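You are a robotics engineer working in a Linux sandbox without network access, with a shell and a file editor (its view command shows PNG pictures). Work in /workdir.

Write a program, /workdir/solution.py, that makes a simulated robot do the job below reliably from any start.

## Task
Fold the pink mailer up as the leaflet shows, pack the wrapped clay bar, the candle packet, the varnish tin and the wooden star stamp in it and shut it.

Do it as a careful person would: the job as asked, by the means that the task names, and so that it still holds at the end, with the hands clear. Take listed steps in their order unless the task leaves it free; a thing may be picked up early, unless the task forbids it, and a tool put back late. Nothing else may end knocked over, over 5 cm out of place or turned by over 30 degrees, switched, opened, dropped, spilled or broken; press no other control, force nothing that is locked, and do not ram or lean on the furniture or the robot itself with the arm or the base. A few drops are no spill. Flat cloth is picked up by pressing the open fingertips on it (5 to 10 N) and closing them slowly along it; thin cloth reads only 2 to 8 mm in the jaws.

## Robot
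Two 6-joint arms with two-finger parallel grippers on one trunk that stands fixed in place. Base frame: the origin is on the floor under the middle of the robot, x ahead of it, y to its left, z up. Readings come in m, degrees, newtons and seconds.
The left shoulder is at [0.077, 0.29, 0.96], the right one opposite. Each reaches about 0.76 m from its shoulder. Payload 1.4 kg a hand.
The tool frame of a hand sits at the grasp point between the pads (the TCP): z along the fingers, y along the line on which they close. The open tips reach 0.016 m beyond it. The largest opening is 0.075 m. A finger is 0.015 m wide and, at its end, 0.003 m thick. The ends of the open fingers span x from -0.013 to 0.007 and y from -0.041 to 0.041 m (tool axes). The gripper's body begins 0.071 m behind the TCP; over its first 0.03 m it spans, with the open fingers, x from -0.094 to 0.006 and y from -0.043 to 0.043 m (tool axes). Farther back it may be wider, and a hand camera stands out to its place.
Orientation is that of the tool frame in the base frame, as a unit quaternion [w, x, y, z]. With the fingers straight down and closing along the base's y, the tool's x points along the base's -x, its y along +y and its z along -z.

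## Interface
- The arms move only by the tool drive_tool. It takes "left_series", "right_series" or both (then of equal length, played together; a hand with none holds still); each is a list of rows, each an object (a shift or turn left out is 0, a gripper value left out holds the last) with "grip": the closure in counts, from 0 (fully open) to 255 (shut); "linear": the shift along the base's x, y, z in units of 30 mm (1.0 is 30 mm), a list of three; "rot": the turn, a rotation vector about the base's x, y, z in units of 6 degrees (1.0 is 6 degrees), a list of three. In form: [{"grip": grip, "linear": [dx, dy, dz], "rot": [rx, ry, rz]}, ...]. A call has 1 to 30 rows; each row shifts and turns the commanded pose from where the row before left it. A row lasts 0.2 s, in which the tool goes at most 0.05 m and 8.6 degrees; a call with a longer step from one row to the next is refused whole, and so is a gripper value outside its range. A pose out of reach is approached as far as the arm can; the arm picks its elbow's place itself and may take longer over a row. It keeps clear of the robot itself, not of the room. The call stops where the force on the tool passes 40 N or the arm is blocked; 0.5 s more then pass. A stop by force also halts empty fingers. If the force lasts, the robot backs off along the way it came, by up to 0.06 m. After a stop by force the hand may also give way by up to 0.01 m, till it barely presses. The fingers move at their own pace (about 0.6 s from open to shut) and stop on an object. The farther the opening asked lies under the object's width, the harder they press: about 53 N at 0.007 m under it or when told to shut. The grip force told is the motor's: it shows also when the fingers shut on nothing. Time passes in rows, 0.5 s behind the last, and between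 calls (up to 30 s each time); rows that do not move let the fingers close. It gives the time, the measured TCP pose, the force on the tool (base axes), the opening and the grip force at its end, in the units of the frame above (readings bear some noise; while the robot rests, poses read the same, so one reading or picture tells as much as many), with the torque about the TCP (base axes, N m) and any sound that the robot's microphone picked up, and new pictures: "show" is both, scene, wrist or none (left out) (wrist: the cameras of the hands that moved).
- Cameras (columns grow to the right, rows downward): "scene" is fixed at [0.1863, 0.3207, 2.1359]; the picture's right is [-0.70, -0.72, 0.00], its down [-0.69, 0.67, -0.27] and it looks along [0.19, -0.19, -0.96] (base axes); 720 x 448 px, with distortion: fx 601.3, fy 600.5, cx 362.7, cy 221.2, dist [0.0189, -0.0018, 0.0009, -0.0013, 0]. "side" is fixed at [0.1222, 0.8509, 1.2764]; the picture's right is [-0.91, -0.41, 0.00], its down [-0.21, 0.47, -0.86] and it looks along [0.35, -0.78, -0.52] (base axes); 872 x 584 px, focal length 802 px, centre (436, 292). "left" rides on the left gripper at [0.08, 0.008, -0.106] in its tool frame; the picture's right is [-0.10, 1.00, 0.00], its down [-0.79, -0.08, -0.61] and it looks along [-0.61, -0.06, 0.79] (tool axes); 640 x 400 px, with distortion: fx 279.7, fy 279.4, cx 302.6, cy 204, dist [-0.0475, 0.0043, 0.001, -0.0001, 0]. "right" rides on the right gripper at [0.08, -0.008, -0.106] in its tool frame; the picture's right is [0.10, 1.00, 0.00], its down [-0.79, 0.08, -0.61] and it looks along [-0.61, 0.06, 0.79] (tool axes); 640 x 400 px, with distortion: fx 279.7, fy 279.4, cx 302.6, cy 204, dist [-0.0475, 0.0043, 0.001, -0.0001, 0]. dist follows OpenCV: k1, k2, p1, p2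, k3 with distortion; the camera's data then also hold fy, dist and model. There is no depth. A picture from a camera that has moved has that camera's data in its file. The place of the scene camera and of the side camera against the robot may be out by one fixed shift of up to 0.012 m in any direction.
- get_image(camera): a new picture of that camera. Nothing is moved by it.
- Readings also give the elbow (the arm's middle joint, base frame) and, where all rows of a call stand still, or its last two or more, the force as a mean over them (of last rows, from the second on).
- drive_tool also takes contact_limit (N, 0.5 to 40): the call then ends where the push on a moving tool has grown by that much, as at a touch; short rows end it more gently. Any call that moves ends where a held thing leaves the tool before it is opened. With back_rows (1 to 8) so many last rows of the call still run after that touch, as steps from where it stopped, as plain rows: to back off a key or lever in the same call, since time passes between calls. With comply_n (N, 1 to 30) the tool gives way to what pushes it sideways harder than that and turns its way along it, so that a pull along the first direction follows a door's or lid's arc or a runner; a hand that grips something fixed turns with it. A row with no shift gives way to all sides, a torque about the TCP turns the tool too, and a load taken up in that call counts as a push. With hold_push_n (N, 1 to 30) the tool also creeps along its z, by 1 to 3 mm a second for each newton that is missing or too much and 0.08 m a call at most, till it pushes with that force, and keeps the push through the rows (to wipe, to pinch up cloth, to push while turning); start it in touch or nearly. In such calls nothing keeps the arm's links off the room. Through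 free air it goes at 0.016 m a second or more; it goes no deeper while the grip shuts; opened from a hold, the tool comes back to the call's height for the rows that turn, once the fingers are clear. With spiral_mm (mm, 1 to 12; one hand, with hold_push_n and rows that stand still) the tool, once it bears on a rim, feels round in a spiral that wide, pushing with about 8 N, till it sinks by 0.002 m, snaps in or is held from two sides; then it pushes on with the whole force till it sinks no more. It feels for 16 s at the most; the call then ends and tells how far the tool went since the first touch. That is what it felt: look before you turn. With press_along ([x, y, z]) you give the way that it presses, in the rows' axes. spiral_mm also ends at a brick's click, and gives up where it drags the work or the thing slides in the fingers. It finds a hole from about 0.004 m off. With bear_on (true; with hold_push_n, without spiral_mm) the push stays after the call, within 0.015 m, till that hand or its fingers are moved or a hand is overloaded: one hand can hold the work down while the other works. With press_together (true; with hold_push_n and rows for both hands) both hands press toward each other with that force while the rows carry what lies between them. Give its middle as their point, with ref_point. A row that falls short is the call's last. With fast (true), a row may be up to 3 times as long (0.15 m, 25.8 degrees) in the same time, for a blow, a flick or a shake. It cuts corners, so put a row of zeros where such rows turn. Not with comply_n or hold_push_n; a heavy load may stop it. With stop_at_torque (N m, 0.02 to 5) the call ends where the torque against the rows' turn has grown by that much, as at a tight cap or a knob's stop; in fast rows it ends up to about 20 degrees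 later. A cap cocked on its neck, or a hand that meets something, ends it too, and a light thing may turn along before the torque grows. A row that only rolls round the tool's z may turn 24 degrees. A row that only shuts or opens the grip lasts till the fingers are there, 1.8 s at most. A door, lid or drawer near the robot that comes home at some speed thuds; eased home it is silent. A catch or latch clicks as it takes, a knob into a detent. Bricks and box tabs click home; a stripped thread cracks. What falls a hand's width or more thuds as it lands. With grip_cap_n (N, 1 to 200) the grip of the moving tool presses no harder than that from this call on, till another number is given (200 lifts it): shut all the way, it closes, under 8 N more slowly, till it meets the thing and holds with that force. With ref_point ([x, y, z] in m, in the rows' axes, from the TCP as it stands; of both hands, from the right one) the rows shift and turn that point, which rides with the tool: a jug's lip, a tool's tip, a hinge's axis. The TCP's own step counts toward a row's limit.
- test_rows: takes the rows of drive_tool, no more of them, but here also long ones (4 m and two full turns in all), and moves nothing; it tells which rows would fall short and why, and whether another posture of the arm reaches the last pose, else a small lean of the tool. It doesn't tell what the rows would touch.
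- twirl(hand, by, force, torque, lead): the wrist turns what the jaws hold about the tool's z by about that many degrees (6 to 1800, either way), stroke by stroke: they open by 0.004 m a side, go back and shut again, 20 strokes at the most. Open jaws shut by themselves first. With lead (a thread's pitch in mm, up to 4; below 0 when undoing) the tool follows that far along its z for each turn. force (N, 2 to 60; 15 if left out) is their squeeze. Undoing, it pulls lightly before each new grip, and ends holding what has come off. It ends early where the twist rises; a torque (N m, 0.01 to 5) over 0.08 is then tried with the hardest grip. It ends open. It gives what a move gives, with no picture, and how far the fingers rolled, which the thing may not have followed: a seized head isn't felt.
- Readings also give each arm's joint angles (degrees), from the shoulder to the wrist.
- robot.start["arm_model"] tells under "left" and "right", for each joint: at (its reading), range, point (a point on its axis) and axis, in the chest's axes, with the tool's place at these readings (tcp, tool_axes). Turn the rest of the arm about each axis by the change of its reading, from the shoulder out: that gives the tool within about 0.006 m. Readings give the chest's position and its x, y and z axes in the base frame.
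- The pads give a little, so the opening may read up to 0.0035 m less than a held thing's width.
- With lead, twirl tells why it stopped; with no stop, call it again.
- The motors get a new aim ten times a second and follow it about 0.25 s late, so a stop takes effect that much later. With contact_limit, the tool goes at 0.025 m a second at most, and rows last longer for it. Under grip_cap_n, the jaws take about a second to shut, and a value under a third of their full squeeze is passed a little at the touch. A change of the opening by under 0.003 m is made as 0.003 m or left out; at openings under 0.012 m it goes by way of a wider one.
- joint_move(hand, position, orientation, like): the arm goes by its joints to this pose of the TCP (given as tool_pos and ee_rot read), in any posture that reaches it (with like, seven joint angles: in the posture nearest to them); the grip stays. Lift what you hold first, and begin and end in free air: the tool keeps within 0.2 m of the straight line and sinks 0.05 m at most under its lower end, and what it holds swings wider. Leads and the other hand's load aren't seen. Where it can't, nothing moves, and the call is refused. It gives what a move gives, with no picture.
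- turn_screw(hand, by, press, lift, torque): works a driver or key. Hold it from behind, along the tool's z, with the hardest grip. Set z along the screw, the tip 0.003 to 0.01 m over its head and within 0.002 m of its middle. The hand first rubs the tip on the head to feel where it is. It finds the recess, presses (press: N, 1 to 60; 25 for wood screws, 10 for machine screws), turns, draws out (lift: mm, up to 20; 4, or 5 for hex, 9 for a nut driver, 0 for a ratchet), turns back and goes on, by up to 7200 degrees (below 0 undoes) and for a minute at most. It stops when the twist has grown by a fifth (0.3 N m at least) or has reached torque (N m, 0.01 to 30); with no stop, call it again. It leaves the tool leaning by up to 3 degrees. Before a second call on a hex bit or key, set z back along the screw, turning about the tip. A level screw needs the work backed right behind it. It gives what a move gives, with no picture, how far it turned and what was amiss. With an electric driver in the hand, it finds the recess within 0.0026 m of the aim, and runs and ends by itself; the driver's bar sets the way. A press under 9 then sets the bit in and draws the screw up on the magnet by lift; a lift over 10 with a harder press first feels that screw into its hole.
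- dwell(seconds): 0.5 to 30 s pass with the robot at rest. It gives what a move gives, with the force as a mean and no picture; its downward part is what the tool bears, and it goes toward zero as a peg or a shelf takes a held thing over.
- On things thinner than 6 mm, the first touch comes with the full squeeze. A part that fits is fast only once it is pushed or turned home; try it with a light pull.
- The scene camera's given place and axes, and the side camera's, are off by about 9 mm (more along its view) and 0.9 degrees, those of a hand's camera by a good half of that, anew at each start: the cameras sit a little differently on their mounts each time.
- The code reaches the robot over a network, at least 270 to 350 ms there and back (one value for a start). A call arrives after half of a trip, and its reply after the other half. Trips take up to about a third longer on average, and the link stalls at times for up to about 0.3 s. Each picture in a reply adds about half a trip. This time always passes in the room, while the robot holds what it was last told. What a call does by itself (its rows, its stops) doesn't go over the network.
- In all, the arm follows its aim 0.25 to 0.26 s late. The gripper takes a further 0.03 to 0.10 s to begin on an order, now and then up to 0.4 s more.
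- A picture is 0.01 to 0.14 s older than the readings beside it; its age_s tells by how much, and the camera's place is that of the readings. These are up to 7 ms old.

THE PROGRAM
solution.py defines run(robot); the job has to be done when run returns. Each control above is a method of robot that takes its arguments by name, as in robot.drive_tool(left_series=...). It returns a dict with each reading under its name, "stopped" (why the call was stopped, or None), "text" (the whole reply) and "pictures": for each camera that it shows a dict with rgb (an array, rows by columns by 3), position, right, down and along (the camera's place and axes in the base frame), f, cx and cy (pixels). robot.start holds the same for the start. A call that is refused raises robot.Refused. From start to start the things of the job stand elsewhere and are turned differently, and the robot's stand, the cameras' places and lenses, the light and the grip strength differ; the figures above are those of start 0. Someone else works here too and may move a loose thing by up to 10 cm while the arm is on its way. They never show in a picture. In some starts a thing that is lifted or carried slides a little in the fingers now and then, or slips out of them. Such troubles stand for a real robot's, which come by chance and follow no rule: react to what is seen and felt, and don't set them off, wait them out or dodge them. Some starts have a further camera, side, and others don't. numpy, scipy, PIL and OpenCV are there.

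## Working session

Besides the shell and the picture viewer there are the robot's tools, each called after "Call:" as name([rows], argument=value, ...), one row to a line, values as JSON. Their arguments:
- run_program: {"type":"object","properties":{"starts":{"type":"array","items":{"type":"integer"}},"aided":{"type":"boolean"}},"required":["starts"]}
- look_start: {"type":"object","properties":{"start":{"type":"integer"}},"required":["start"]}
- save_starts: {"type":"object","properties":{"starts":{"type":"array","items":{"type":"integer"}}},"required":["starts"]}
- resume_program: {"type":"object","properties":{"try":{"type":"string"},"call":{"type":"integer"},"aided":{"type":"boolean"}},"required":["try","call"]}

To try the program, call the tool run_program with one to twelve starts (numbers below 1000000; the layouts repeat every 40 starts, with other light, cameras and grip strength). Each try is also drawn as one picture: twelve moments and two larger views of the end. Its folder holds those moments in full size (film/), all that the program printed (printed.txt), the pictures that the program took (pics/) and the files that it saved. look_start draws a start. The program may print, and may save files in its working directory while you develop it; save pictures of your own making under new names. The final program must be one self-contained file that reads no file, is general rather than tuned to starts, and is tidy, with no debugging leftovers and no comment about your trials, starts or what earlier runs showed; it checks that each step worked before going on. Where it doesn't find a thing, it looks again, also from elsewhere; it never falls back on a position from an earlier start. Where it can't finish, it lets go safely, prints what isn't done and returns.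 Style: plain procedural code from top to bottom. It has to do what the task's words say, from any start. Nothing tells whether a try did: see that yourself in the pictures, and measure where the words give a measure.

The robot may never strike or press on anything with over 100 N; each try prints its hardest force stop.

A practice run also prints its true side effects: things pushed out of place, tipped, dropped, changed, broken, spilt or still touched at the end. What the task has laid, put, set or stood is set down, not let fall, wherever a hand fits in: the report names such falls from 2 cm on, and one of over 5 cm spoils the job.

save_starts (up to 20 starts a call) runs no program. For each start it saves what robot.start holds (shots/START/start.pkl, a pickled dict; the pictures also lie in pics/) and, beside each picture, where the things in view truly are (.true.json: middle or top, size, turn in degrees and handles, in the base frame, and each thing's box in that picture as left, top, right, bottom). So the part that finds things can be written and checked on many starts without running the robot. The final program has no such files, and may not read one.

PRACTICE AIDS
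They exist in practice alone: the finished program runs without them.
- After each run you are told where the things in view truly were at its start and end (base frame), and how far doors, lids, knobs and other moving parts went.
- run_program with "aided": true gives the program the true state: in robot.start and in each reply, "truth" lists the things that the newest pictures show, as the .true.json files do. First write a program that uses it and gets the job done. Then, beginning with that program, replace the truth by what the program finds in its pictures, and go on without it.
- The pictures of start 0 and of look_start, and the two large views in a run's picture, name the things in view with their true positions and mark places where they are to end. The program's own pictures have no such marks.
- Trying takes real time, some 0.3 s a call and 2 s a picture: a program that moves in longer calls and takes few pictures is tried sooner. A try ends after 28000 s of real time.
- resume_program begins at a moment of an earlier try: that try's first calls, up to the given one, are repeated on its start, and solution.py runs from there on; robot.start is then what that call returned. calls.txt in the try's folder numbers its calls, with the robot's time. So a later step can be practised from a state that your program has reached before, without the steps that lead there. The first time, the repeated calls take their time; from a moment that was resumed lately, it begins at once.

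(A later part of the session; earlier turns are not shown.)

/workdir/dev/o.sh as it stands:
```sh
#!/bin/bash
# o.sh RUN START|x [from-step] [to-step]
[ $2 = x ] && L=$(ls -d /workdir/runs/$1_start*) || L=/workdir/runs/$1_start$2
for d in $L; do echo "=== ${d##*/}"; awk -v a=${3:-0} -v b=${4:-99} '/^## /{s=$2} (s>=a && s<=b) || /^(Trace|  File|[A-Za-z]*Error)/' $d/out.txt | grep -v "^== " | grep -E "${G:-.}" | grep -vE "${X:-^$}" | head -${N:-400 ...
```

```bash
cd /workdir; ls runs/083_start15 | grep -v "^v_\|^ck_" ; sed -n 241,252p runs/083_start15/calls.txt | cut -c1-300; for s in 3 24 32; do X="^.[0-9]+. (down|grip|carried|set) " W=210 N=32 dev/o.sh 083 $s 0 8; done
```

```text
calls.txt
film
film.png
out.txt
pics
printed.txt
solution.py
241 576.6 s drive_tool
242 577.0 s get_image
243 579.7 s drive_tool
244 581.1 s drive_tool
245 583.8 s drive_tool
246 585.2 s drive_tool
247 587.8 s drive_tool
248 589.3 s drive_tool
249 590.9 s drive_tool
250 591.2 s get_image
251 593.3 s drive_tool
252 593.7 s get_image
=== 083_start3
## 0 get_ready
survey [394.6 -80.2 -109.4] true [378 -62 -104] l173:1.2 l160:3.0 l76:2.8 r199:1.3 r173:0.8 r184:1.0 r180:0.9 r183:0.8 r145:0.5 r159:1.1 tips ['left', 'right']
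edge 235.0 leaflet [676.1 -122.9 -2 ] B [440 60 180] A [425 0 -90] {'cla': array([529., 311., 64]), 'can': array([557., 119., 6]), 'var': array([465., -381., -9]), 'sta': array([251., -305., 4])}
## 1 clear_away clay bar
[28] item v1 clay bar left [473.6 373.4 62.4] err[-56.6 66.6 2.8]
[29] item v2 clay bar left [532.1 307.1 57.7] err[-60 58.3 1.1]
[30] item v3 clay bar left [537.1 308.5 57.9] err[-55 59.7 1.3]
 ! 38 drive_tool stopped in row 2 (left hand): the force on the tool passed its limit at 40 N 
Setback: a move was cut short: stopped in row 2 (left hand): the force on the tool passed its limit at 40 N 
 at clear_away:1989>park:1251>set_down:1222
[39] setback |l [-441 -131 19] e[0 0 0] F[-3 5 -15] w50.8 |r [410 6 246] e[0 0 0] F[0 -1 3] w75.0 | dM[0 0 0] 
[48] inspect v4 err[1.8 0.6 -0.2] || [394.6 -80.2 -109.4] 
[50] item v5 clay bar left [426.9 395.9 59.4] err[-56 68.6 1.8]
[51] item v6 clay bar left [426.9 389.8 58 ] err[-56.1 62.4 0.3]
Setback: a finger has landed on the clay bar
 at clear_away:1989>park:1249>pick_up:1193
[54] setback |l [-453 -126 16] e[5 0 8] F[-3 3 -9] w67.9 |r [413 3 240] e[-1 1 0] F[0 0 -1] w75.0 | dM[-1 1 0] 
[63] inspect v7 err[1.3 0.4 -0.1] || [394.6 -80.2 -109.4] 
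[65] item v8 clay bar left [427.3 396.2 59.5] err[-55.7 68.9 1.9]
[66] item v9 clay bar left [425.7 391.1 58 ] err[-57.2 63.8 0.3]
Setback: a finger has landed on the clay bar
 at clear_away:1989>park:1249>pick_up:1193
[69] setback |l [-452 -132 16] e[6 -4 8] F[-3 4 -10] w68.0 |r [413 2 240] e[0 1 0] F[0 0 -1] w75.0 | dM[-1 1 0] 
[78] inspect v10 err[1.6 0.9 -0.1] || [394.6 -80.2 -109.4] 
[80] item v11 clay bar left [425.7 395.4 59.8] err[-57.3 68.1 2.2]
[81] item v12 clay bar left [425.3 390.1 58 ] err[-57.6 62.8 0.4]
Setback: a finger has landed on the clay bar
 at clear_away:1989>park:1249>pick_up:1193
[84] setback |l [-450 -134 15] e[5 -7 7] F[-3 5 -11] w68.3 |r [414 2 240] e[0 0 0] F[0 0 -1] w75.0 | dM[-1 1 0] 
Not done: move the clay bar out of the way; move the candle packet out of the way; move the varnish tin out of the way; move the star stamp out of the way; lay the blank in reach; raise the front and back walls
[88] END | dM[-1 1 0] 
clock 180.9 cpu 11.186833375
=== 083_start24
## 0 get_ready
survey [287.2 -53.1 -72.1] true [294 -54 -72] l147:1.0 l126:0.9 l187:0.8 l147:0.7 l161:0.7 l139:0.7 l149:1.0 r179:0.8 r156:0.9 r161:0.9 r130:0.4 r226:0.7 r178:0.8 r158:0.8 tips ['left', 'right']
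edge 165.0 leaflet [587.5 -91.7 -1 ] B [352.3 -60 0 ] A [389.1 0 -90 ] {'cla': array([461., 158., 2]), 'can': array([305., 246., -19]), 'var': array([258., -362., 0]), 'sta': array([406., -450., -37])}
## 1 clear_away clay bar
[28] item v1 clay bar left [460.8 157.9 5.6] err[-0.9 2.4 0.7]
[38] item v2 clay bar left [413.2 382.8 58.3] err[4 3.2 0.4]
## 2 clear_away candle packet
[41] item v3 candle packet left [304.5 245.1 -17.9] err[-2.4 1.3 0.2]
[51] item v4 candle packet left [312.6 382.7 63.2] err[1.5 3.9 0.3]
## 3 clear_away varnish tin
## 4 clear_away star stamp
## 5 lay_blank
[61] inspect v5 err[-0.5 -0.8 -0.2] || [287.2 -53.1 -72.1] 
[66] inspect v6 err[-1.5 -0.3 0.8] || [306.2 -52.2 -48.1] 
[72] inspect v7 err[-1.4 -0.7 0.5] || [341.2 -55.2 -11.1] 
[77] inspect v8 err[-1.3 0.1 -0 ] || [345.2 -56.2 -5.1] 
survey [344.9 -55.9 -5.3] true [352 -57 -5] l147:1.1 l126:1.2 l187:1.0 l147:0.6 l161:0.8 l139:0.9 l149:0.9 r179:0.9 r156:0.8 r161:1.0 r130:0.6 r226:0.8 r178:0.7 r158:1.1 l163:0.8 l136:0.8 l140:0.9 l128:0.7 l199
## 6 raise_long_walls
[104] seat |l [2 255 5] e[1 0 1] F[0 -5 -11] w49.7 | 
[106] top |l [7 250 28] e[-2 0 -2] F[-2 -2 7] w49.9 | dM[0 0 0] B=3 LID=3
[110] pinch lid |l [44 182 93] e[-1 3 -3] F[1 -3 -1] w2.3 | 
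[112] back |l [42 23 157] e[-3 -15 2] F[1 -4 -4] w2.5 |r [18 -29 2] e[-8 -4 -3] F[1 4 -24] w0.0 | dM[-2 1 2] B=106 LID=-9 TK=-5
[117] tilt |l [44 200 58] e[-1 0 -1] F[0 0 1] w2.3 | dM[2 0 2] t24 B=44
Setback: a pose that the job needs is out of reach
 at raise_long_walls:1508>raise_front:1491><genexpr>:256>leg_length:235>plan_leg:229
[118] setback |l [44 200 58] e[-1 0 -1] F[0 0 1] w2.3 |r [42 -140 86] e[-3 0 -3] F[-1 -1 2] w60.5 | dM[2 0 2] t24 B=44
[124] inspect v9 NONE || [139.6 268.2 -100.3] B=48 SUBST
Setback: there is no clear way for the right arm
 at raise_long_walls:1501>hold_down:1413>travel:558
[125] setback |l [99 123 166] e[1 6 -1] F[0 0 -5] w75.0 |r [704 250 242] e[-1 -1 2] F[0 0 -1] w60.5 | dM[0 0 0] B=48
[134] inspect v10 err[-1.6 -2.7 1 ] || [139.6 268.2 -100.3] B=48
Setback: there is no clear way for the right arm
=== 083_start32
## 0 get_ready
survey [352.2 -173 -5.3] true [361 -179 -6] l178:0.9 l149:1.0 l147:1.1 l157:0.6 l221:0.8 l175:1.7 l156:1.0 r156:1.1 r123:1.1 r146:0.9 r139:0.9 r188:0.7 r126:0.8 r129:0.9 tips ['left', 'right']
edge 160.0 leaflet [612.8 -232.9 5 ] B [359.5 -60 0 ] A [392.4 0 -90 ] {'cla': array([263., 117., -14]), 'can': array([354., 183., 18]), 'var': array([282., -368., 15]), 'sta': array([387., -363., -21])}
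## 1 clear_away clay bar
[28] item v1 clay bar left [262.3 119.8 -12.9] err[-2.1 2.9 0.3]
[38] item v2 clay bar left [311.1 382.5 -27.5] err[-0.9 4 -0.3]
## 2 clear_away candle packet
[41] item v3 candle packet left [354.6 183.5 21.1] err[-0.9 0.4 1.4]
[51] item v4 candle packet left [408.8 359.4 55.4] err[1.6 -1.4 0.7]
## 3 clear_away varnish tin
## 4 clear_away star stamp
## 5 lay_blank
[60] inspect v5 err[-0.2 -1.2 -0.4] || [352.2 -173 -5.3] 
[65] inspect v6 err[0.1 0.1 0.6] || [358.1 -86.9 0.7] 
[70] inspect v7 err[-0.8 0.3 0.2] || [358.9 -71.9 0.7] 
survey [357.9 -70.8 0.7] true [369 -78 0] l178:1.0 l149:1.1 l147:1.2 l157:0.6 l221:0.9 l175:1.7 l156:0.9 r156:1.5 r123:0.9 r146:0.9 r139:0.8 r188:0.9 r126:0.9 r129:0.9 l181:1.1 l146:1.2 l148:1.0 l158:0.7 l226:0
## 6 raise_long_walls
[97] seat |l [2 252 2] e[5 -3 -2] F[0 -4 -10] w50.2 | 
[99] top |l [9 248 34] e[4 0 4] F[-3 -2 6] w50.2 | dM[0 0 0] B=4 LID=4
[103] pinch lid |l [36 184 90] e[-4 5 -6] F[1 -3 -1] w2.3 | 
[105] back |l [37 23 157] e[-4 -15 1] F[2 -5 -6] w2.6 |r [22 -28 2] e[-4 -2 -2] F[1 3 -23] w0.0 | dM[-1 0 2] B=107 LID=-10 TK=-5
[110] tilt |l [39 199 58] e[-1 -1 -2] F[-1 1 2] w2.3 | dM[1 0 2] t24 B=44
[112] pinch front wall |r [43 -60 53] e[3 -1 0] F[2 3 -1] w2.0 | 
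[115] front |l [36 193 67] e[-4 0 -2] F[-1 -1 3] w2.3 |r [39 -50 7] e[-1 -5 -3] F[-2 1 -4] w2.0 | dM[2 4 1] F=143 B=31 LID=-9 RFE=-18
[118] back |l [30 17 131] e[-11 -4 2] F[3 -1 -22] w2.3 |r [39 -70 12] e[-1 -11 -3] F[-2 1 -4] w2.0 | dM[1 12 3] F=81 B=141 LID=-60 RFE=-5 RBE=-7
[124] inspect v8 err[0.7 10.2 0.7] B+11 LID-14 F-9 || [362 -75.8 0.7] F=78 B=70 LID=-25 LFE=-5 RFE=-5 SUBST
## 7 fold_ears right
[128] pinch front wall |r [50 -59 25] e[0 0 -1] F[0 0 -2] w2.0 | 
[139] pinch front wall |l [-55 -58 23] e[-5 1 -2] F[2 0 -2] w2.0 | 
[145] inspect v9 err[3.1 -1.2 0.2] || [388 -2.4 -91.3] F=81 B=65 LFE=-5 RFE=-5
 ! 147 drive_tool right hand out of reach, approached as far as the arm can: row 2 (row 2: the arm would meet the robot's body; short by 0.007 m and 0.0 degrees)
Setback: a move was cut short: out of reach
```

```bash
cd /workdir; W=200 X="wing \|" dev/o.sh 083 10 16 17 | sed -E 's/ [LR][FB]E=[0-9]+//g; s/ [LR][OTI]=[0-9]+//g' | head -50; G="Setback|   at|! .*(stopp|reach)" dev/o.sh 083 7 0 17;  G="Setback|   at|! .*(stopp|reach)" dev/o.sh 083 10 0 15; G="Setback|   at|! .*(stopp|reach)" dev/o.sh 083 6 0 17; G="Setback|   at|! .*(stopp|reach)" dev/o.sh 083 11 0 17
```

```text
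=== 083_start10
## 16 fold_lid_flaps
[393] pinch front wall |l [-51 -57 22] e[-1 0 -3] F[-1 -1 2] w2.1 | 
[396] inspect v28 err[0.8 -2.9 -0.1] F-8 LFE-7 LBE-7 RFE-7 LT+7 RT+11 || [431.5 -2.7 -89.9] F=90 B=89
[399] pinch tuck flap |r [43 123 169] e[3 6 1] F[-2 3 -3] w1.9 | 
[401] tuck |r [42 110 132] e[2 -1 -13] F[-2 2 -6] w1.9 |l [-54 -59 20] e[-3 -2 -6] F[0 0 -10] w2.1 | dM[3 1 1] F=90 B=90 LID=-52 TK=131
[404] lid |r [42 14 177] e[2 -1 -3] F[-1 0 -5] w1.9 |l [-54 -59 20] e[-3 -2 -5] F[0 0 -10] w2.1 | dM[2 1 1] F=90 LID=3 TK=69
[409] inspect v29 err[-0.9 -1.1 -0.4] LFE-7 RBE-7 LT+7 RT+12 || [431.5 -2.7 -90.9] LID=3 TK=69
[420] crimp |l [-60 53 116] e[1 3 1] F[-1 -1 1] w4.8 |r [45 17 176] e[4 -1 -3] F[-1 0 -6] w1.9 | dM[-2 -6 1] B=91 LID=6 TK=67 LW=172
[425] left tuck |r [196 47 196] e[1 14 5] F[2 -5 3] w30.0 |l [-61 51 114] e[1 4 -1] F[-1 1 -4] w4.6 | dM[-2 -6 -2] B=91 LID=6 TK=66 LW=172
[436] crimp |r [60 57 121] e[-1 8 6] F[1 -2 0] w5.3 |l [-63 55 114] e[-1 8 -1] F[0 0 -5] w4.6 | dM[0 -11 -1] LID=7 TK=57 LW=172 RW=172
[443] shifted |r [196 5 114] e[2 0 -1] F[0 0 1] w56.4 |l [-61 51 115] e[-1 3 1] F[4 1 -7] w4.6 | dM[-2 -8 -3] B=91 LID=4 TK=57 LW=172
[448] inspect v30 err[-1.7 -0.7 0.5] LID+6 F-9 RFE-9 RBE-10 RT+13 || [422.5 -2.9 -69.9] F=90 LID=-4 TK=57 LW=104 RW=100
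## 17 shut_lid
[452] prop |l [-1 94 12] e[-6 2 -5] F[3 0 -18] w65.3 | dM[0 -2 0] B=91 LID=-4 LW=104 RW=100
[456] close (20, 80) [-0 0 -0] |r [-2 22 174] e[2 10 9] F[-1 -1 -2] w46.0 | dM[0 -1 -1] B=91 TK=79 LW=104 RW=100
[458] close (34, 90) [-1.4 0.2 -2.4] |r [-3 23 167] e[2 31 27] F[-2 -1 -6] w46.0 | dM[0 -1 -1] B=91 LID=-4 TK=101 LW=104 RW=100
[460] close (42, 102) [-3.1 0.4 -5.3] |r [-2 28 161] e[2 44 37] F[-3 0 -11] w42.4 | dM[0 -1 -1] B=91 LID=-5 TK=113 LW=104 RW=100
[462] close (48, 112) [-4.6 0.8 -8.7] |r [-3 28 156] e[2 46 43] F[-5 1 -16] w38.9 | dM[0 -1 -1] B=91 LID=-6 TK=116 LW=103 RW=100
 ! 463 drive_tool stopped in row 4 (right hand): the arm was blocked (hand on something outside)
Setback: a move was cut short: stopped in row 4 (right hand): the arm was blocked (hand on something outside)
 at shut_lid:1954>guide_tuck_in:1922>strive:374
[464] setback |l [0 96 17] e[0 0 0] F[3 0 -18] w65.7 |r [-3 28 156] e[0 0 0] F[-5 1 -20] w38.5 | dM[0 -1 -1] B=90 LID=-5 TK=107 LW=103 RW=100
[476] inspect v31 err[-1.3 1.3 -0.7] LID+7 LBE-8 LT+8 || [416.6 -7 -64.9] F=90 B=90 LID=-6 TK=70 LW=103
[479] prop |l [-2 94 11] e[-6 2 -5] F[2 -1 -17] w65.3 | dM[-2 -1 -1] B=90 LID=-6 LW=103 RW=100
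Setback: there is no clear way for the right arm
 at shut_lid:1954>guide_tuck_in:1918>travel:558
[480] setback |l [-2 94 11] e[-6 2 -5] F[2 -1 -17] w65.3 |r [358 -333 238] e[-1 0 -2] F[0 1 -1] w50.5 | dM[-2 -1 -1] B=90 LID=-6 LW=103 RW=100
[489] inspect v32 err[-1.3 1.9 -0.4] LID+6 LBE-8 LT+8 || [409.6 -10.1 -62.9] F=90 B=91 LID=-6 TK=70 LW=103
[492] prop |l [-3 96 12] e[-7 3 -5] F[3 -1 -17] w65.3 | dM[-2 0 0] B=91 LID=-6 LW=103 RW=100
Setback: there is no clear way for the right arm
 at shut_lid:1954>guide_tuck_in:1918>travel:558
[493] setback |l [-3 96 12] e[-7 3 -5] F[3 -1 -17] w65.3 |r [345 -339 238] e[-1 0 -1] F[0 0 -1] w50.5 | dM[-2 0 0] B=91 LID=-6 LW=103 RW=100
[502] inspect v33 err[-2.1 1.3 0.5] B-6 LID+8 LBE-9 LO+6 LT+7 || [404.7 -12.2 -60.9] F=90 B=91 LID=-6 TK=70 LW=103
[505] prop |l [-3 93 11] e[-7 1 -6] F[2 0 -16] w65.0 | dM[-2 0 -1] B=91 LID=-5 LW=103 RW=100
Setback: there is no clear way for the right arm
 at shut_lid:1954>guide_tuck_in:1918>travel:558
[506] setback |l [-3 93 11] e[-7 1 -6] F[2 0 -16] w65.0 |r [328 -350 239] e[-1 0 -1] F[0 0 0] w50.5 | dM[-2 0 -1] B=91 LID=-5 LW=103 RW=100
stopped early
=== 083_start7
 ! 81 drive_tool stopped in row 27 (left hand): the force on the tool passed its limit at 40 N 
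Setback: a move was cut short: stopped in row 27 (left hand): the force on the tool passed its limit at 40 N 
 at lay_blank:2000>slide_blank:1406
Setback: the jaws have missed the front wall
 at fold_ears:1659>hold_at_station:1601>hold_by_front:1569>pinch:1324
Setback: the left wall's tabs have not clicked home
 at lock_side:1775>squeeze_home:1745
=== 083_start10
 ! 63 drive_tool stopped in row 24 (left hand): the force on the tool passed its limit at 40 N 
Setback: a move was cut short: stopped in row 24 (left hand): the force on the tool passed its limit at 40 N 
 at lay_blank:2000>slide_blank:1406
=== 083_start6
=== 083_start11
Setback: the clay bar is not where it was put
 at clear_away:1989>park:1253
Setback: the jaws have missed the front wall
 at fold_ears:1659>hold_at_station:1601>hold_by_front:1569>pinch:1324
Setback: the jaws have missed the front wall
 at fold_ears:1659>hold_at_station:1601>hold_by_front:1569>pinch:1324
 ! 505 drive_tool stopped in row 4 (right hand): the held thing left the tool
```

```bash
cd /workdir; for s in 4 7 8; do G="click|slide|seat|shut" X="^Setb" W=170 dev/o.sh 083 $s 10 10 | sed -E 's/ [LR][FB]E=[0-9]+//g; s/dM\[[^]]*\]//; s/ R[OTI]=[0-9]+//g' | head -24; done; grep -c "heard" runs/083_start8/out.txt;  G="close|press|prop" W=150 dev/o.sh 083 6 17 17 | sed -E 's/ [LR][FB]E=[0-9]+//g; s/ [LR][OTIW]=[0-9]+//g' | head -8; G="close|press|prop" W=150 dev/o.sh 083 7 17 17 | sed -E 's/ [LR][FB]E=[0-9]+//g; s/ [LR][OTIW]=[0-9]+//g' | head -5; G="close|press|prop" W=150 dev/o.sh 083 11 17 17 | sed -E 's/ [LR][FB]E=[0-9]+//g; s/ [LR][OTIW]=[0-9]+//g' | head -5
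```

```text
=== 083_start4
[291] shut |l [-89 5 27] e[1 5 6] F[1 1 -2] w8.5 |  LO=90 LT=70 LI=111
[294] slide |l [-89 4 25] e[1 4 8] F[1 2 -16] w9.2 |  LO=90 LT=80 LI=100
[296] slide |l [-90 2 5] e[0 2 -8] F[0 0 -12] w9.5 |  LO=90 LT=82 LI=98
[298] slide |l [-90 2 4] e[0 2 -6] F[0 0 -17] w9.5 |  LO=90 LT=82 LI=98
[300] slide |l [-91 0 3] e[0 0 -5] F[0 0 -22] w9.5 |  LO=90 LT=82 LI=98
[331] shut |l [-89 -4 17] e[2 -4 -4] F[-1 1 1] w8.5 |  LO=90 LT=82 LI=99
[334] slide |l [-89 -5 15] e[1 -4 -2] F[0 2 -12] w9.2 |  LO=90 LT=82 LI=99
[336] slide |l [-89 -5 12] e[1 -5 -1] F[0 2 -16] w9.5 |  LO=90 LT=82 LI=99
[338] slide |l [-90 -5 5] e[1 -5 -5] F[0 1 -18] w9.5 |  LO=90 LT=82 LI=98
[340] slide |l [-90 -5 4] e[1 -5 -4] F[0 1 -23] w9.2 |  LO=90 LT=82 LI=98
[374] shut |l [-89 -4 16] e[2 -4 -5] F[-1 0 3] w8.5 |  LO=90 LT=82 LI=99
[377] slide |l [-89 -5 14] e[1 -5 -3] F[0 2 -11] w9.2 |  LO=90 LT=82 LI=99
[379] slide |l [-89 -5 13] e[1 -5 0] F[0 2 -17] w9.2 |  LO=90 LT=82 LI=99
[381] slide |l [-90 -5 5] e[1 -5 -5] F[0 1 -18] w9.5 |  LO=90 LT=82 LI=99
[383] slide |l [-90 -6 4] e[0 -5 -4] F[0 1 -23] w9.2 |  LO=90 LT=82 LI=99
[417] shut |l [-89 -6 16] e[1 -5 -5] F[-1 0 3] w8.5 |  LO=90 LT=82 LI=99
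[420] slide |l [-90 -7 13] e[0 -6 -4] F[0 2 -11] w9.2 |  LO=90 LT=82 LI=99
[422] slide |l [-90 -7 12] e[0 -6 -1] F[0 2 -17] w9.2 |  LO=90 LT=82 LI=99
[424] slide |l [-91 -7 4] e[0 -7 -6] F[0 1 -18] w9.5 |  LO=90 LT=83 LI=98
[426] slide |l [-90 -7 4] e[0 -7 -4] F[0 1 -23] w9.2 |  LO=90 LT=83 LI=98
Not done: roll and lock the left wall; pack the clay bar; pack the candle packet; pack the varnish tin; pack the star stamp; see that all four things are in; fold the lid
=== 083_start7
[330] shut |l [-86 4 27] e[4 4 6] F[0 1 -2] w8.7 |  LO=90 LT=70 LI=110
[338] slide |l [-88 3 26] e[3 3 9] F[1 1 -15] w8.7 |  LO=90 LT=70 LI=110
[340] slide |l [-87 2 26] e[4 2 13] F[1 2 -22] w8.7 |  LO=90 LT=70 LI=110
[342] slide |l [-87 2 26] e[3 2 16] F[1 3 -27] w8.7 |  LO=90 LT=70 LI=110
[344] slide |l [-89 -2 20] e[1 -2 12] F[1 2 -30] w8.7 |  LO=90 LT=70 LI=110
[375] shut |l [-88 -2 17] e[3 -1 -4] F[0 1 1] w8.5 |  LO=90 LT=70 LI=110
[378] slide |l [-88 -3 16] e[3 -3 -1] F[0 1 -12] w9.2 |  LO=90 LT=71 LI=109
 ! 379 drive_tool heard: click, click
[380] slide |l [-88 -3 14] e[2 -3 1] F[0 1 -16] w9.2 |  LO=90 LT=81 LI=100
[385] seat |l [-92 -2 61] e[-3 -2 0] F[1 0 -18] w0.0 |  LO=90 LT=87 LI=94
=== 083_start8
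0
=== 083_start6
[451] prop |l [0 94 14] e[-5 2 -3] F[2 0 -17] w65.3 | dM[1 -1 0] B=91 LID=-4
[455] close (20, 80) [-0 0 0] |r [-2 12 162] e[3 0 -3] F[-2 0 -2] w46.6 | dM[1 -1 0] B=91 LID=16 TK=89
[457] close (34, 90) [-0.4 -0.1 0.4] |r [-3 -1 137] e[2 6 -3] F[-1 1 -3] w46.6 | dM[1 -1 0] B=91 LID=23 TK=107 
[459] close (42, 102) [-0.9 -0.1 0.4] |r [-3 -7 126] e[2 8 2] F[-1 2 -4] w40.8 | dM[1 -1 0] F=90 B=91 LID=32 TK=116 R
[461] close (48, 112) [-1.3 0 -0.1] |r [-3 -9 120] e[2 10 7] F[-3 4 -7] w38.4 | dM[1 -5 0] F=90 B=91 LID=38 TK=116 RW
[463] close (55, 113) [-1.5 0.2 -0.6] |r [-3 -16 109] e[2 7 6] F[-3 5 -9] w38.8 | dM[1 -5 0] F=90 B=91 LID=46 TK=116 
[465] close (62, 113) [-1.7 0.2 -0.1] |r [-3 -29 88] e[2 -1 -5] F[-2 4 -5] w38.1 | dM[1 -5 0] F=90 B=91 LID=64 TK=110
=== 083_start7
[547] prop |l [-3 96 15] e[-7 4 -2] F[3 0 -18] w65.3 | dM[3 -1 0] B=91 LID=-6
[551] close (20, 80) [-0 -0 0] |r [-4 13 163] e[0 1 -3] F[-1 1 -2] w46.0 | dM[3 -1 0] B=91 LID=20 TK=83
[553] close (34, 90) [-0.3 -0.1 0.1] |r [-4 -2 140] e[1 5 0] F[-2 2 -4] w46.0 | dM[3 -1 0] B=91 LID=25 TK=101 R
[555] close (42, 102) [-0.7 -0 0 ] |r [-3 -8 127] e[2 8 3] F[-2 3 -6] w42.1 | dM[3 -1 0] F=90 B=91 LID=32 TK=112
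=== 083_start11
[492] prop |l [-3 91 11] e[-7 -2 -6] F[1 0 -17] w64.7 | dM[1 1 0] B=91
[496] close (20, 80) [-0 0 0] |r [-4 11 163] e[1 -1 -2] F[-1 1 -3] w44.1 | dM[1 1 0] B=91 LID=18 TK=88
[498] close (34, 90) [-0.3 -0 0.1] |r [-3 -2 140] e[2 5 0] F[-2 2 -4] w47.2 | dM[1 1 0] B=91 LID=23 TK=104
[500] close (42, 102) [-0.7 0.1 -0.1] |r [-2 -8 127] e[3 8 3] F[-2 3 -7] w42.1 | dM[1 1 0] F=90 B=91 LID=31 TK=115 RW
```

```bash
cd /workdir; cat src/b_see.py
```

```text
# ---------------------------------------------------------------- cameras

def view_of(name, picture):
    """A picture with its lens, and the best known place and axes of its camera."""
    view = dict(name=name, rgb=picture["rgb"].astype(np.float32), lens=np.array(picture.get("dist", [0.0] * 5)),
                focus=np.array([picture["f"], picture.get("fy", picture["f"])]),
                centre=np.array([picture["cx"], picture["cy"]]))
    if name in HANDS:
        view["q"] = read_joints(name)
        view["pose"] = camera_pose(S[name], view["q"])
    else:
        view["pose"] = S["scene"] or (
            np.array(picture["position"]) * 1000, square_up(np.c_[picture["right"], picture["down"], picture["along"]]))
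    view["hidden"] = hidden_by_arms(view)
    smooth = cv2.GaussianBlur(view["rgb"], (0, 0), 0.7) + 3
    smooth *= table_colour(view, smooth) ** -1 * 128
    red, green, blue = np.moveaxis(smooth, 2, 0)
    view.update(pink=red - green, grey=smooth.mean(2), tint=np.log(np.dstack([red, blue]) / green[..., None]))
    clear = (view["grey"] > 60) & (view["tint"][..., 0] < 0.13) & (view["hidden"] == 0)
    view["pinkness"] = is_pink(view).astype(np.float32) - clear     # 0 on what may hide the mailer
    return view


def hidden_by_arms(view):
    mask = np.zeros(view["rgb"].shape[:2], np.uint8)
    for hand in HANDS:
        for *centre, radius in balls(S[hand], read_joints(hand), S["reply"][hand + "_width"] * 1000) if hand != view["name"] else []:
            ahead = (centre - view["pose"][0]) @ view["pose"][1]
            if ahead[2] > max(40, 0.5 * np.hypot(*ahead[:2])):
                cv2.circle(mask, project(view, centre).astype(int).tolist(), int((radius + 12) * view["focus"][0] / ahead[2]), 1, -1)
    return mask


def table_colour(view, rgb):
    """The usual colour of the bare table in a picture; all colours are taken relative to it."""
    spots = np.mgrid[300:640:8, -520:520:8, TABLE:TABLE + 1].reshape(3, -1).T
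    pixels = project(view, spots)[None]
    colours = sample(rgb, pixels)[0][sample(view["hidden"], pixels, 1)[0] == 0]
    colours = colours[(colours.min(1) > 45) & (colours[:, 0] < 1.3 * colours[:, 1])]
    return np.median(colours, 0) if len(colours) > 30 else np.full(3, 128, np.float32)


def look(name):
    return view_of(name, call("get_image", camera=name)["pictures"][name])


def project(view, points, pose=None):
    place, axes = pose or view["pose"]
    c = (np.asarray(points, float) - place) @ axes
    depth = np.maximum(c[..., 2], 1.0)
    x, y = c[..., 0] / depth, c[..., 1] / depth
    k1, k2, p1, p2 = view["lens"][:4]
    r = np.minimum(x * x + y * y, 4.0)
    k = 1 + k1 * r + k2 * r * r
    return np.stack([x * k + 2 * p1 * x * y + p2 * (r + 2 * x * x),
                     y * k + p1 * (r + 2 * y * y) + 2 * p2 * x * y], -1) * view["focus"] + view["centre"]


def sample(image, pixels, outside=0.0):
    pixels = np.asarray(pixels, np.float32)
    return cv2.remap(image, pixels[..., 0], pixels[..., 1], cv2.INTER_LINEAR, borderValue=(outside,) * 3)


def fit(errors, x, rounds=3, soft=1.0, plain=0):
    """Least squares that ignores outliers, except among the last `plain` errors; gives x and its covariance."""
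    x = np.array(x, float)
    for _ in range(rounds):
        now = errors(x)
        slopes = np.array([errors(x + 0.01 * e) - now for e in np.eye(len(x))]).T / 0.01
        step = np.zeros(len(x))
        for widen in (4, 2, 1, 1):
            weight = 1 / np.sqrt(1 + ((now + slopes @ step) / soft / widen) ** 2)
            weight[len(now) - plain:] = 1
            weighted = slopes * weight[:, None]
            normal = weighted.T @ weighted + 1e-9 * np.eye(len(x))
            step = -np.linalg.solve(normal, weighted.T @ (now * weight))
        x += step
    return x, np.linalg.inv(normal)


# ---------------------------------------------------------------- the mailer in a picture

def along_edges(corners, gap=4.0):
    """Points along the longer sides of a polygon, and the side's direction at each."""
    points, ways = [], []
    for a, b in zip(corners, np.roll(corners, -1, 0)):
        length = np.linalg.norm(b - a)
        if length >= 7:
            count, way = max(1, int((length - 3) / gap)), (b - a) / length
            points += [a + way * (1.5 + (i + 0.5) * (length - 3) / count) for i in range(count)]
            ways += [way] * count
    return flat(points), flat(ways)


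RIMS = {name: along_edges(panel[3]) for name, panel in PANELS.items()}


def rims(poses, eye):
    """Points along the edges of all panels, on the faces that are turned to the eye, and the edges' directions."""
    points, ways = [], []
    for name, (rim, way) in RIMS.items():
        axes, shift = poses[name]
        face = np.clip(8 * axes[:, 2] @ unit(eye - shift - axes @ rim[0]), -1, 1) * CARD / 2
        points.append((rim + face * UP) @ axes.T + shift)
        ways.append(way @ axes.T)
    return np.vstack(points), np.vstack(ways)


def draw(poses, shape, to_pixels):
    """The mailer's silhouette."""
    mask = np.zeros(shape, np.uint8)
    for name, panel in PANELS.items():
        corners = to_pixels(flat(panel[3]) @ poses[name][0].T + poses[name][1]).clip(-4000, 4000)
        cv2.fillPoly(mask, [np.round(corners * 8).astype(np.int32)], 1, shift=3)
    return mask


def silhouette(view, poses, pose=None):
    return draw(poses, view["grey"].shape, lambda points: project(view, points, pose))


def meet_edges(view, poses, pose, reach):
    """For the points of the rims that lie on the silhouette: the nearest step from pink to not pink across it."""
    points, ways = rims(poses, pose[0])
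    pixels = project(view, points, pose)
    way = project(view, points + ways, pose) - pixels
    across = np.c_[way[:, 1], -way[:, 0]] / (np.linalg.norm(way, axis=1)[:, None] + 1e-9)
    ahead = (points - pose[0]) @ pose[1]
    slack = 1.5 + 1.5 * view["focus"][0] / np.maximum(ahead[:, 2], 50)
    cover = sample(silhouette(view, poses, pose), pixels + np.array([-1, 1])[:, None, None] * slack[:, None] * across).astype(int)
    index = np.nonzero((cover[0] != cover[1]) & (np.hypot(ahead[:, 0], ahead[:, 1]) < 1.6 * ahead[:, 2]))[0]
    if len(index) == 0:
        return index, pixels[index], across[index]
    pixels, across = pixels[index], (across * (cover[0] - cover[1])[:, None])[index]
    offsets = np.arange(-reach - 4, reach + 4.01, 0.5)
    line = pixels[:, None] + offsets[None, :, None] * across[:, None]
    pink, grey = sample(view["pink"], line), sample(view["grey"], line)
    drop = pink[:, 6:-10] - pink[:, 10:-6]
    clean = (pink[:, 2:-14] > 18) & (pink[:, 14:-2] < 0.45 * pink[:, 2:-14]) & (grey[:, 16:] > 0.42 * grey[:, :-16])
    offsets = offsets[8:-8]
    score = np.where(clean, drop, 0) * (1 - 0.3 * np.abs(offsets) / reach)
    best, rows = np.clip(score.argmax(1), 1, len(offsets) - 2), np.arange(len(index))
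    a, b, c = drop[rows, best - 1], drop[rows, best], drop[rows, best + 1]
    found = pixels + (offsets[best] + 0.5 * np.clip(0.5 * (a - c) / np.minimum(a - 2 * b + c, -1e-3), -1, 1))[:, None] * across
    good = (score[rows, best] > 7) & ((found > 4) & (found < np.array(view["pink"].shape[::-1]) - 5)).all(1)
    good &= sample(view["hidden"], found[None])[0] == 0
    return index[good], found[good], across[good]


def misses(view, points, met, pose=None):
    index, found, across = met
    return ((project(view, points[index], pose) - found) * across).sum(1)


def fit_camera(view, box, reaches, spread):
    """Turn and shift a camera till the flat blank fits its picture; gives the pose and the edges met, or None."""
    poses, (place, axes), x = panel_poses(box, {}), view["pose"], np.zeros(6)
    points = rims(poses, place)[0]
    for reach in reaches:
        met = meet_edges(view, poses, (place + x[3:], turn(x[:3]) @ axes), reach)
        if len(met[0]) < 30:
            return None

        def errors(x):
            return np.r_[misses(view, points, met, (place + x[3:], turn(x[:3]) @ axes)), x / spread * reach / 2]
        x = fit(errors, x, 1, max(0.4, reach / 6), 6)[0]
    close = np.abs(errors(x)[:-6]) < 1
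    if close.sum() < max(60, 0.7 * len(close)):
        return None
    return (place + x[3:], turn(x[:3]) @ axes), tuple(part[close] for part in met)


def pixel_size(view, box):
    return np.linalg.norm(placed(box, [0, 0, 30]) - view["pose"][0]) / view["focus"][0]


def fit_mailer(views, box, folds, reaches=(20, 13, 8, 5, 3.5)):
    """Move the mailer and its bent creases till its outline fits the pictures; gives both, or None."""
    guess = np.r_[box, list(folds.values())]
    x, spread = guess, np.r_[40, 40, 20, np.full(len(folds), 8.0)]
    sizes = [pixel_size(view, box) for view in views]
    for reach in reaches:
        poses = panel_poses(x[:3], dict(zip(folds, x[3:])))
        met = [meet_edges(view, poses, view["pose"], max(2, round(reach / size))) for view, size in zip(views, sizes)]
        if sum(len(edges[0]) for edges in met) < 40:
            return None

        def errors(x):
            poses = panel_poses(x[:3], dict(zip(folds, x[3:])))
            return np.concatenate([misses(view, rims(poses, view["pose"][0])[0], edges) * size / (0.8 + 0.25 * size)
                                   for view, edges, size in zip(views, met, sizes)] + [4 * (x - guess) / spread])
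        x = fit(errors, x, 1, max(0.8, reach / 6), len(x))[0]
    return (x[:3], dict(zip(folds, x[3:]))) if (np.abs(errors(x)[:-len(x)]) < 2).mean() > 0.6 else None


def from_above(view, image, gap, height, outside=0.0):
    """The table as a map: rows run along x and columns along y."""
    xs, ys = np.arange(-50, 1000, gap), np.arange(-800, 800, gap)
    grid = np.stack(np.meshgrid(xs, ys, [TABLE + height], indexing="ij"), -1)[:, :, 0]
    return sample(image.astype(np.float32), project(view, grid), outside), xs, ys


def is_pink(view):
    red, blue = np.moveaxis(view["tint"], 2, 0)
    return (red > 0.17) & (blue > -0.15 - 0.1 * red) & (blue < 0.75 * red) & (view["grey"] > 35)


def is_table(view):
    return (np.abs(view["tint"]).max(2) < 0.085) & (view["grey"] > 70) & (view["grey"] < 175)


def search_mailer(view, folds, near, turns, gap=6.0):
    """The pose in which the mailer best covers what is pink, among those turned so far from a given one."""
    chart, xs, ys = from_above(view, view["pinkness"], gap, 0)
    half, eye, best = int(330 / gap), view["pose"][0], (-np.inf, None)
    chart = cv2.copyMakeBorder(chart, half, half, half, half, cv2.BORDER_CONSTANT)

    def shadow(points):
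        cast = eye + (points - eye) * (eye[2] - TABLE) / np.maximum(eye[2] - points[:, 2:], 20)
        return (cast[:, :2] - near[:2])[:, ::-1] / gap + half
    for angle in near[2] + np.array(turns):
        shape = draw(panel_poses([*near[:2], angle], folds), (2 * half + 1,) * 2, shadow).astype(np.float32)
        match = cv2.matchTemplate(chart, shape - 0.3 * cv2.dilate(shape, np.ones((7, 7))), cv2.TM_CCORR)
        i, j = np.unravel_index(match.argmax(), match.shape)
        best = max(best, (match[i, j], (xs[i], ys[j], wrap(angle))))
    return np.array(best[1], float)


def disagreement(views, box, folds):
    """The area of table that the mailer would cover in this state, less the pink that it would."""
    poses = panel_poses(box, folds)
    return -np.mean([view["pinkness"][silhouette(view, poses) > 0].sum() * pixel_size(view, box) ** 2 for view in views])


def try_creases(views, box, folds, names):
    """Try each of these creases at all its angles, and keep what fits clearly better than the one expected."""
    for name in names:
        expected = folds.get(name, 0.0)
        angle = min([expected, *range(-66 if name == "lid" else -6, 130, 6)],
                    key=lambda a: disagreement(views, box, {**folds, name: a}) + 3 * abs(a - expected))
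        folds = {**folds, name: angle}
    return folds


# ---------------------------------------------------------------- calibration

FINGER_CORNERS = np.array([[6.3, -39.0, 15.8], [6.3, 39.0, 15.8]])


def find_fingertip(grey, guess):
    """The peak of the dark finger near a pixel."""
    left, top = int(guess[0]) - 40, int(guess[1]) - 45
    patch = cv2.resize(grey[top:top + 95, left:left + 80], None, fx=4, fy=4)
    dark, light = np.percentile(patch, 6), np.percentile(patch, 65)
    count, labels, stats, _ = cv2.connectedComponentsWithStats((patch < (dark + light) / 2).astype(np.uint8))
    if count < 2 or light < 1.5 * dark:
        return None
    finger = 1 + np.argmax(stats[1:, cv2.CC_STAT_AREA])
    peak = stats[finger, cv2.CC_STAT_TOP]
    columns = np.nonzero(labels[peak + 4:peak + 12] == finger)[1]
    if peak < 2 or not 3 < len(columns) / 32 < 12:
        return None
    return np.array([left + (columns.mean() + 0.5) / 4 - 0.5, top + (peak + 1) / 4 - 0.5])


def mounted(arm, cal):
    return arm["mount"][0] + cal[15:18], turn(cal[12:15]) @ arm["mount"][1]


def find_fingertips(hand, views):
    """The open fingertips' pixels; the brightest of several pictures has a clean background."""
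    grey = np.max([view["grey"] for view in views], 0)
    tips = [find_fingertip(grey, guess) for guess in project(views[0], FINGER_CORNERS, S[hand]["mount"])]
    return None if tips[0] is None or tips[1] is None else np.array(tips)


def calibrate(sightings, box):
    """Fit both arms' errors and the flat blank's pose to the edges that the hands' cameras met.

    Sightings from before the blank was last moved count with the pose that it had then."""
    rim = rims(panel_poses((0, 0, 0), {}), [0, 0, 1e5])[0] - TABLE * UP

    def errors(x):
        parts, cals = [], dict(zip(HANDS, (x[:18], x[18:36])))
        for view, met, then in S["sightings"] + sightings:
            pose = camera_pose(S[view["name"]], view["q"], cals[view["name"]])
            parts.append(misses(view, placed(x[36:] if then is None else then, rim), met, pose) * np.sqrt(12 / len(met[0])))
        for hand, (view, pixels) in S["fingertips"].items():
            parts.append((project(view, FINGER_CORNERS, mounted(S[hand], cals[hand])) - pixels).ravel() / 0.4)
        return np.concatenate(parts + [x[:18] / CAL_SPREAD, x[18:36] / CAL_SPREAD])
    x = fit(errors, np.r_[S["left"]["cal"], S["right"]["cal"], box], 2, 2.0, 36 + 4 * len(S["fingertips"]))[0]
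    S["left"]["cal"], S["right"]["cal"] = x[:18], x[18:36]
    return x[36:]
```

```bash
cd /workdir
cat > solution.py <<'E'
def run(robot):
    def go(tag, h, grip, n, **k):
        r = robot.drive_tool(**{h + "_series": [dict(grip=grip)] * n}, **k)
        ex = [l for l in r['text'].split('\n') if l and not l.startswith(('left_','right_','clock','chest','left joints','right joints', 'stops so far'))]
        print(tag, h[0], grip, k.get('grip_cap_n', ''), f"t{r['clock']:.1f} w{r[h+'_width']*1000:.2f} g{r[h+'_grasp_force']:.1f}", ' '.join(ex)[:100])
    print(robot.start['right_width'], robot.start['right_grasp_force'], robot.start['left_width'], robot.start['left_grasp_force'])
    go('a', 'right', 255, 8, grip_cap_n=8)
    go('a', 'right', 255, 8)
    go('a', 'right', 255, 8, grip_cap_n=5)
    go('a', 'right', 255, 8, grip_cap_n=3)
    go('b', 'right', 255, 3, grip_cap_n=200)
    for g in (232, 228, 226, 224):
        go('c', 'right', g, 5)
        go('c', 'right', 255, 3)
    go('d', 'right', 255, 8, grip_cap_n=8)
    go('e', 'left', 255, 8, grip_cap_n=9)
    go('e', 'left', 255, 3, grip_cap_n=200)
    for g in (251, 249, 247):
        go('f', 'left', g, 5)
        go('f', 'left', 255, 3)
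E
```

```text
(no output)
```

Call:
resume_program(try="083_start15", call=242, aided=true)

```text
start 15: the program ran to its end; ended at 624 s after 22 calls; force stops 0; side effects: kit box left front ear is still touched; kit box left back ear is still touched; kit box right side is still touched; kit box right inner is still touched; kit box left side is still touched; kit box front is still touched; picture: runs/084_start15/film.png
truly, at the start (base frame, m): pink mailer middle [0.39, -0.274, 0.741], turned 24.0 degrees; wrapped clay bar middle [0.324, 0.112, 0.749], turned 21.0 degrees; pink mailer inside top [0.388, -0.271, 0.743], turned 24.0 degrees; candle packet middle [0.575, 0.046, 0.749], turned 67.0 degrees; varnish tin middle [0.375, -0.479, 0.749], turned -137.0 degrees; wooden star stamp middle [0.279, -0.484, 0.749], turned -40.0 degrees; pink mailer tuck flap middle [0.289, -0.044, 0.741], turned to -0.0 degrees (shut 90.0, open 0.0); pink mailer lid middle [0.321, -0.118, 0.741], turned to -0.0 degrees (shut 90.0, open 0.0); pink mailer left lid wing middle [0.226, -0.159, 0.741], turned to 0.0 degrees (shut 90.0, open 0.0); pink mailer left wall top middle [0.247, -0.337, 0.741], turned to -0.0 degrees (shut 90.0, open 0.0); pink mailer left outer wall middle [0.277, -0.324, 0.741], turned to -0.0 degrees (shut 90.0, open 0.0); pink mailer left inner wall middle [0.218, -0.35, 0.741], turned to 0.0 degrees (shut 90.0, open 0.0); pink mailer right lid wing middle [0.416, -0.076, 0.741], turned to 0.0 degrees (shut 90.0, open 0.0); pink mailer left back ear middle [0.251, -0.243, 0.741], turned to 0.0 degrees (shut 90.0, open 0.0); pink mailer left front ear middle [0.319, -0.398, 0.741], turned to -0.0 degrees (shut 90.0,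 open 0.0); pink mailer back wall middle [0.355, -0.195, 0.741], turned to -0.0 degrees (shut 90.0, open 0.0)
truly, at the end (base frame, m): pink mailer middle [0.426, -0.006, 0.741], turned -90.0 degrees; wrapped clay bar middle [0.386, 0.365, 0.749], turned 57.0 degrees; pink mailer inside top [0.43, -0.006, 0.743], turned -90.0 degrees; candle packet middle [0.491, 0.349, 0.749], turned 142.0 degrees; varnish tin middle [0.375, -0.479, 0.749], turned -137.0 degrees; wooden star stamp middle [0.279, -0.484, 0.749], turned -40.0 degrees; pink mailer right inner wall middle [0.426, -0.093, 0.775], turned to 117.8 degrees (shut 90.0, open 0.0); pink mailer right outer wall middle [0.426, -0.099, 0.771], turned to 90.4 degrees (shut 90.0, open 0.0); pink mailer right wall top middle [0.426, -0.096, 0.802], turned to 61.8 degrees (shut 90.0, open 0.0); pink mailer left outer wall middle [0.427, 0.112, 0.758], turned to 34.5 degrees (shut 90.0, open 0.0); pink mailer right front ear middle [0.395, -0.096, 0.769], turned to 89.9 degrees (shut 90.0, open 0.0); pink mailer left front ear middle [0.396, 0.085, 0.769], turned to 88.6 degrees (shut 90.0, open 0.0); pink mailer right back ear middle [0.461, -0.096, 0.772], turned to 89.9 degrees (shut 90.0, open 0.0); pink mailer left back ear middle [0.461, 0.084, 0.772], turned to 88.5 degrees (shut 90.0, open 0.0); pink mailer left wall top middle [0.427, 0.139, 0.777], turned to 1.0 degrees (shut 90.0, open 0.0); pink mailer left inner wall middle [0.427, 0.165, 0.796], turned to 1.1 degrees (shut 90.0, open 0.0)
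truly, parts that move: pink mailer tuck flap turns from 90 (shut) to 0 (open) degrees: -0 at the start, -3.9 to 3.7 on the way, 0.8 at the end; pink mailer lid turns from 90 (shut) to 0 (open) degrees: -0 at the start, -59.7 to 19.6 on the way, -27.2 at the end; pink mailer left lid wing turns from 90 (shut) to 0 (open) degrees: 0 at the start, 0 to 0.1 on the way, 0 at the end; pink mailer left wall top turns from 90 (shut) to 0 (open) degrees: -0 at the start, -0 to 7.9 on the way, 1 at the end; pink mailer left outer wall turns from 90 (shut) to 0 (open) degrees: -0 at the start, -0 to 88.1 on the way, 34.5 at the end; pink mailer left inner wall turns from 90 (shut) to 0 (open) degrees: 0 at the start, 0 to 6.9 on the way, 1.1 at the end; pink mailer right lid wing turns from 90 (shut) to 0 (open) degrees: 0 at the start, 0 to 0.1 on the way, 0.1 at the end; pink mailer left back ear turns from 90 (shut) to 0 (open) degrees: 0 at the start, -6.1 to 146.6 on the way, 88.5 at the end
0.0085 37.3 0.0022 58.2
a r 255 8 t579.5 w8.50 g37.1 
a r 255  t582.0 w8.50 g37.0 
a r 255 5 t584.6 w8.50 g37.0 
a r 255 3 t587.1 w8.50 g37.2 
b r 255 200 t588.6 w8.50 g36.9 
c r 232  t590.4 w8.50 g36.9 
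c r 255  t591.8 w8.50 g36.7 
c r 228  t593.6 w8.50 g36.9 
c r 255  t595.1 w8.50 g37.0 
c r 226  t597.0 w9.00 g10.5 
c r 255  t603.2 w9.00 g10.4 
c r 224  t605.5 w9.40 g1.9 
c r 255  t607.1 w8.30 g54.3 
d r 255 8 t609.5 w9.00 g9.4 
e l 255 9 t611.9 w2.70 g12.9 
e l 255 200 t613.3 w2.20 g58.5 
f l 251  t615.2 w2.10 g58.0 
f l 255  t616.6 w2.10 g57.9 
f l 249  t618.4 w2.10 g58.1 
f l 255  t619.9 w2.10 g58.3 
f l 247  t621.7 w2.90 g3.7 
f l 255  t623.4 w2.20 g58.4
```

```bash
cd /workdir; cat > solution.py <<'E'
def run(robot):
    def go(tag, h, grip, n, **k):
        r = robot.drive_tool(**{h + "_series": [dict(grip=grip)] * n}, **k)
        ex = [l for l in r['text'].split('\n') if l and not l.startswith(('left_','right_','clock','chest','left joints','right joints', 'stops so far'))]
        print(f"{h[0]}{grip}c{k.get('grip_cap_n', '')} t{r['clock']-577:.1f} w{r[h+'_width']*1000:.1f} g{r[h+'_grasp_force']:.0f}", ' '.join(ex)[:60], end=' | ' if tag else '\n')
    go(1, 'right', 226, 3); go(0, 'right', 226, 3)
    for g in (251, 250, 249, 250):
        go(1, 'left', 200, 2); go(1, 'left', g, 3); go(1, 'left', g, 3); go(0, 'left', 255, 3)
    for c in (8, 10, 12, 14, 10):
        go(1, 'left', 200, 2, grip_cap_n=200); go(1, 'left', 255, 12, grip_cap_n=c); go(1, 'left', 255, 3); go(0, 'left', 255, 3, grip_cap_n=200)
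    go(1, 'left', 248, 3); go(1, 'left', 255, 3); go(0, 'left', 248, 3)
    for g in (227, 226, 228):
        go(1, 'right', 200, 2); go(1, 'right', 255, 3); go(0, 'right', g, 3)
E
```

```text
(no output)
```

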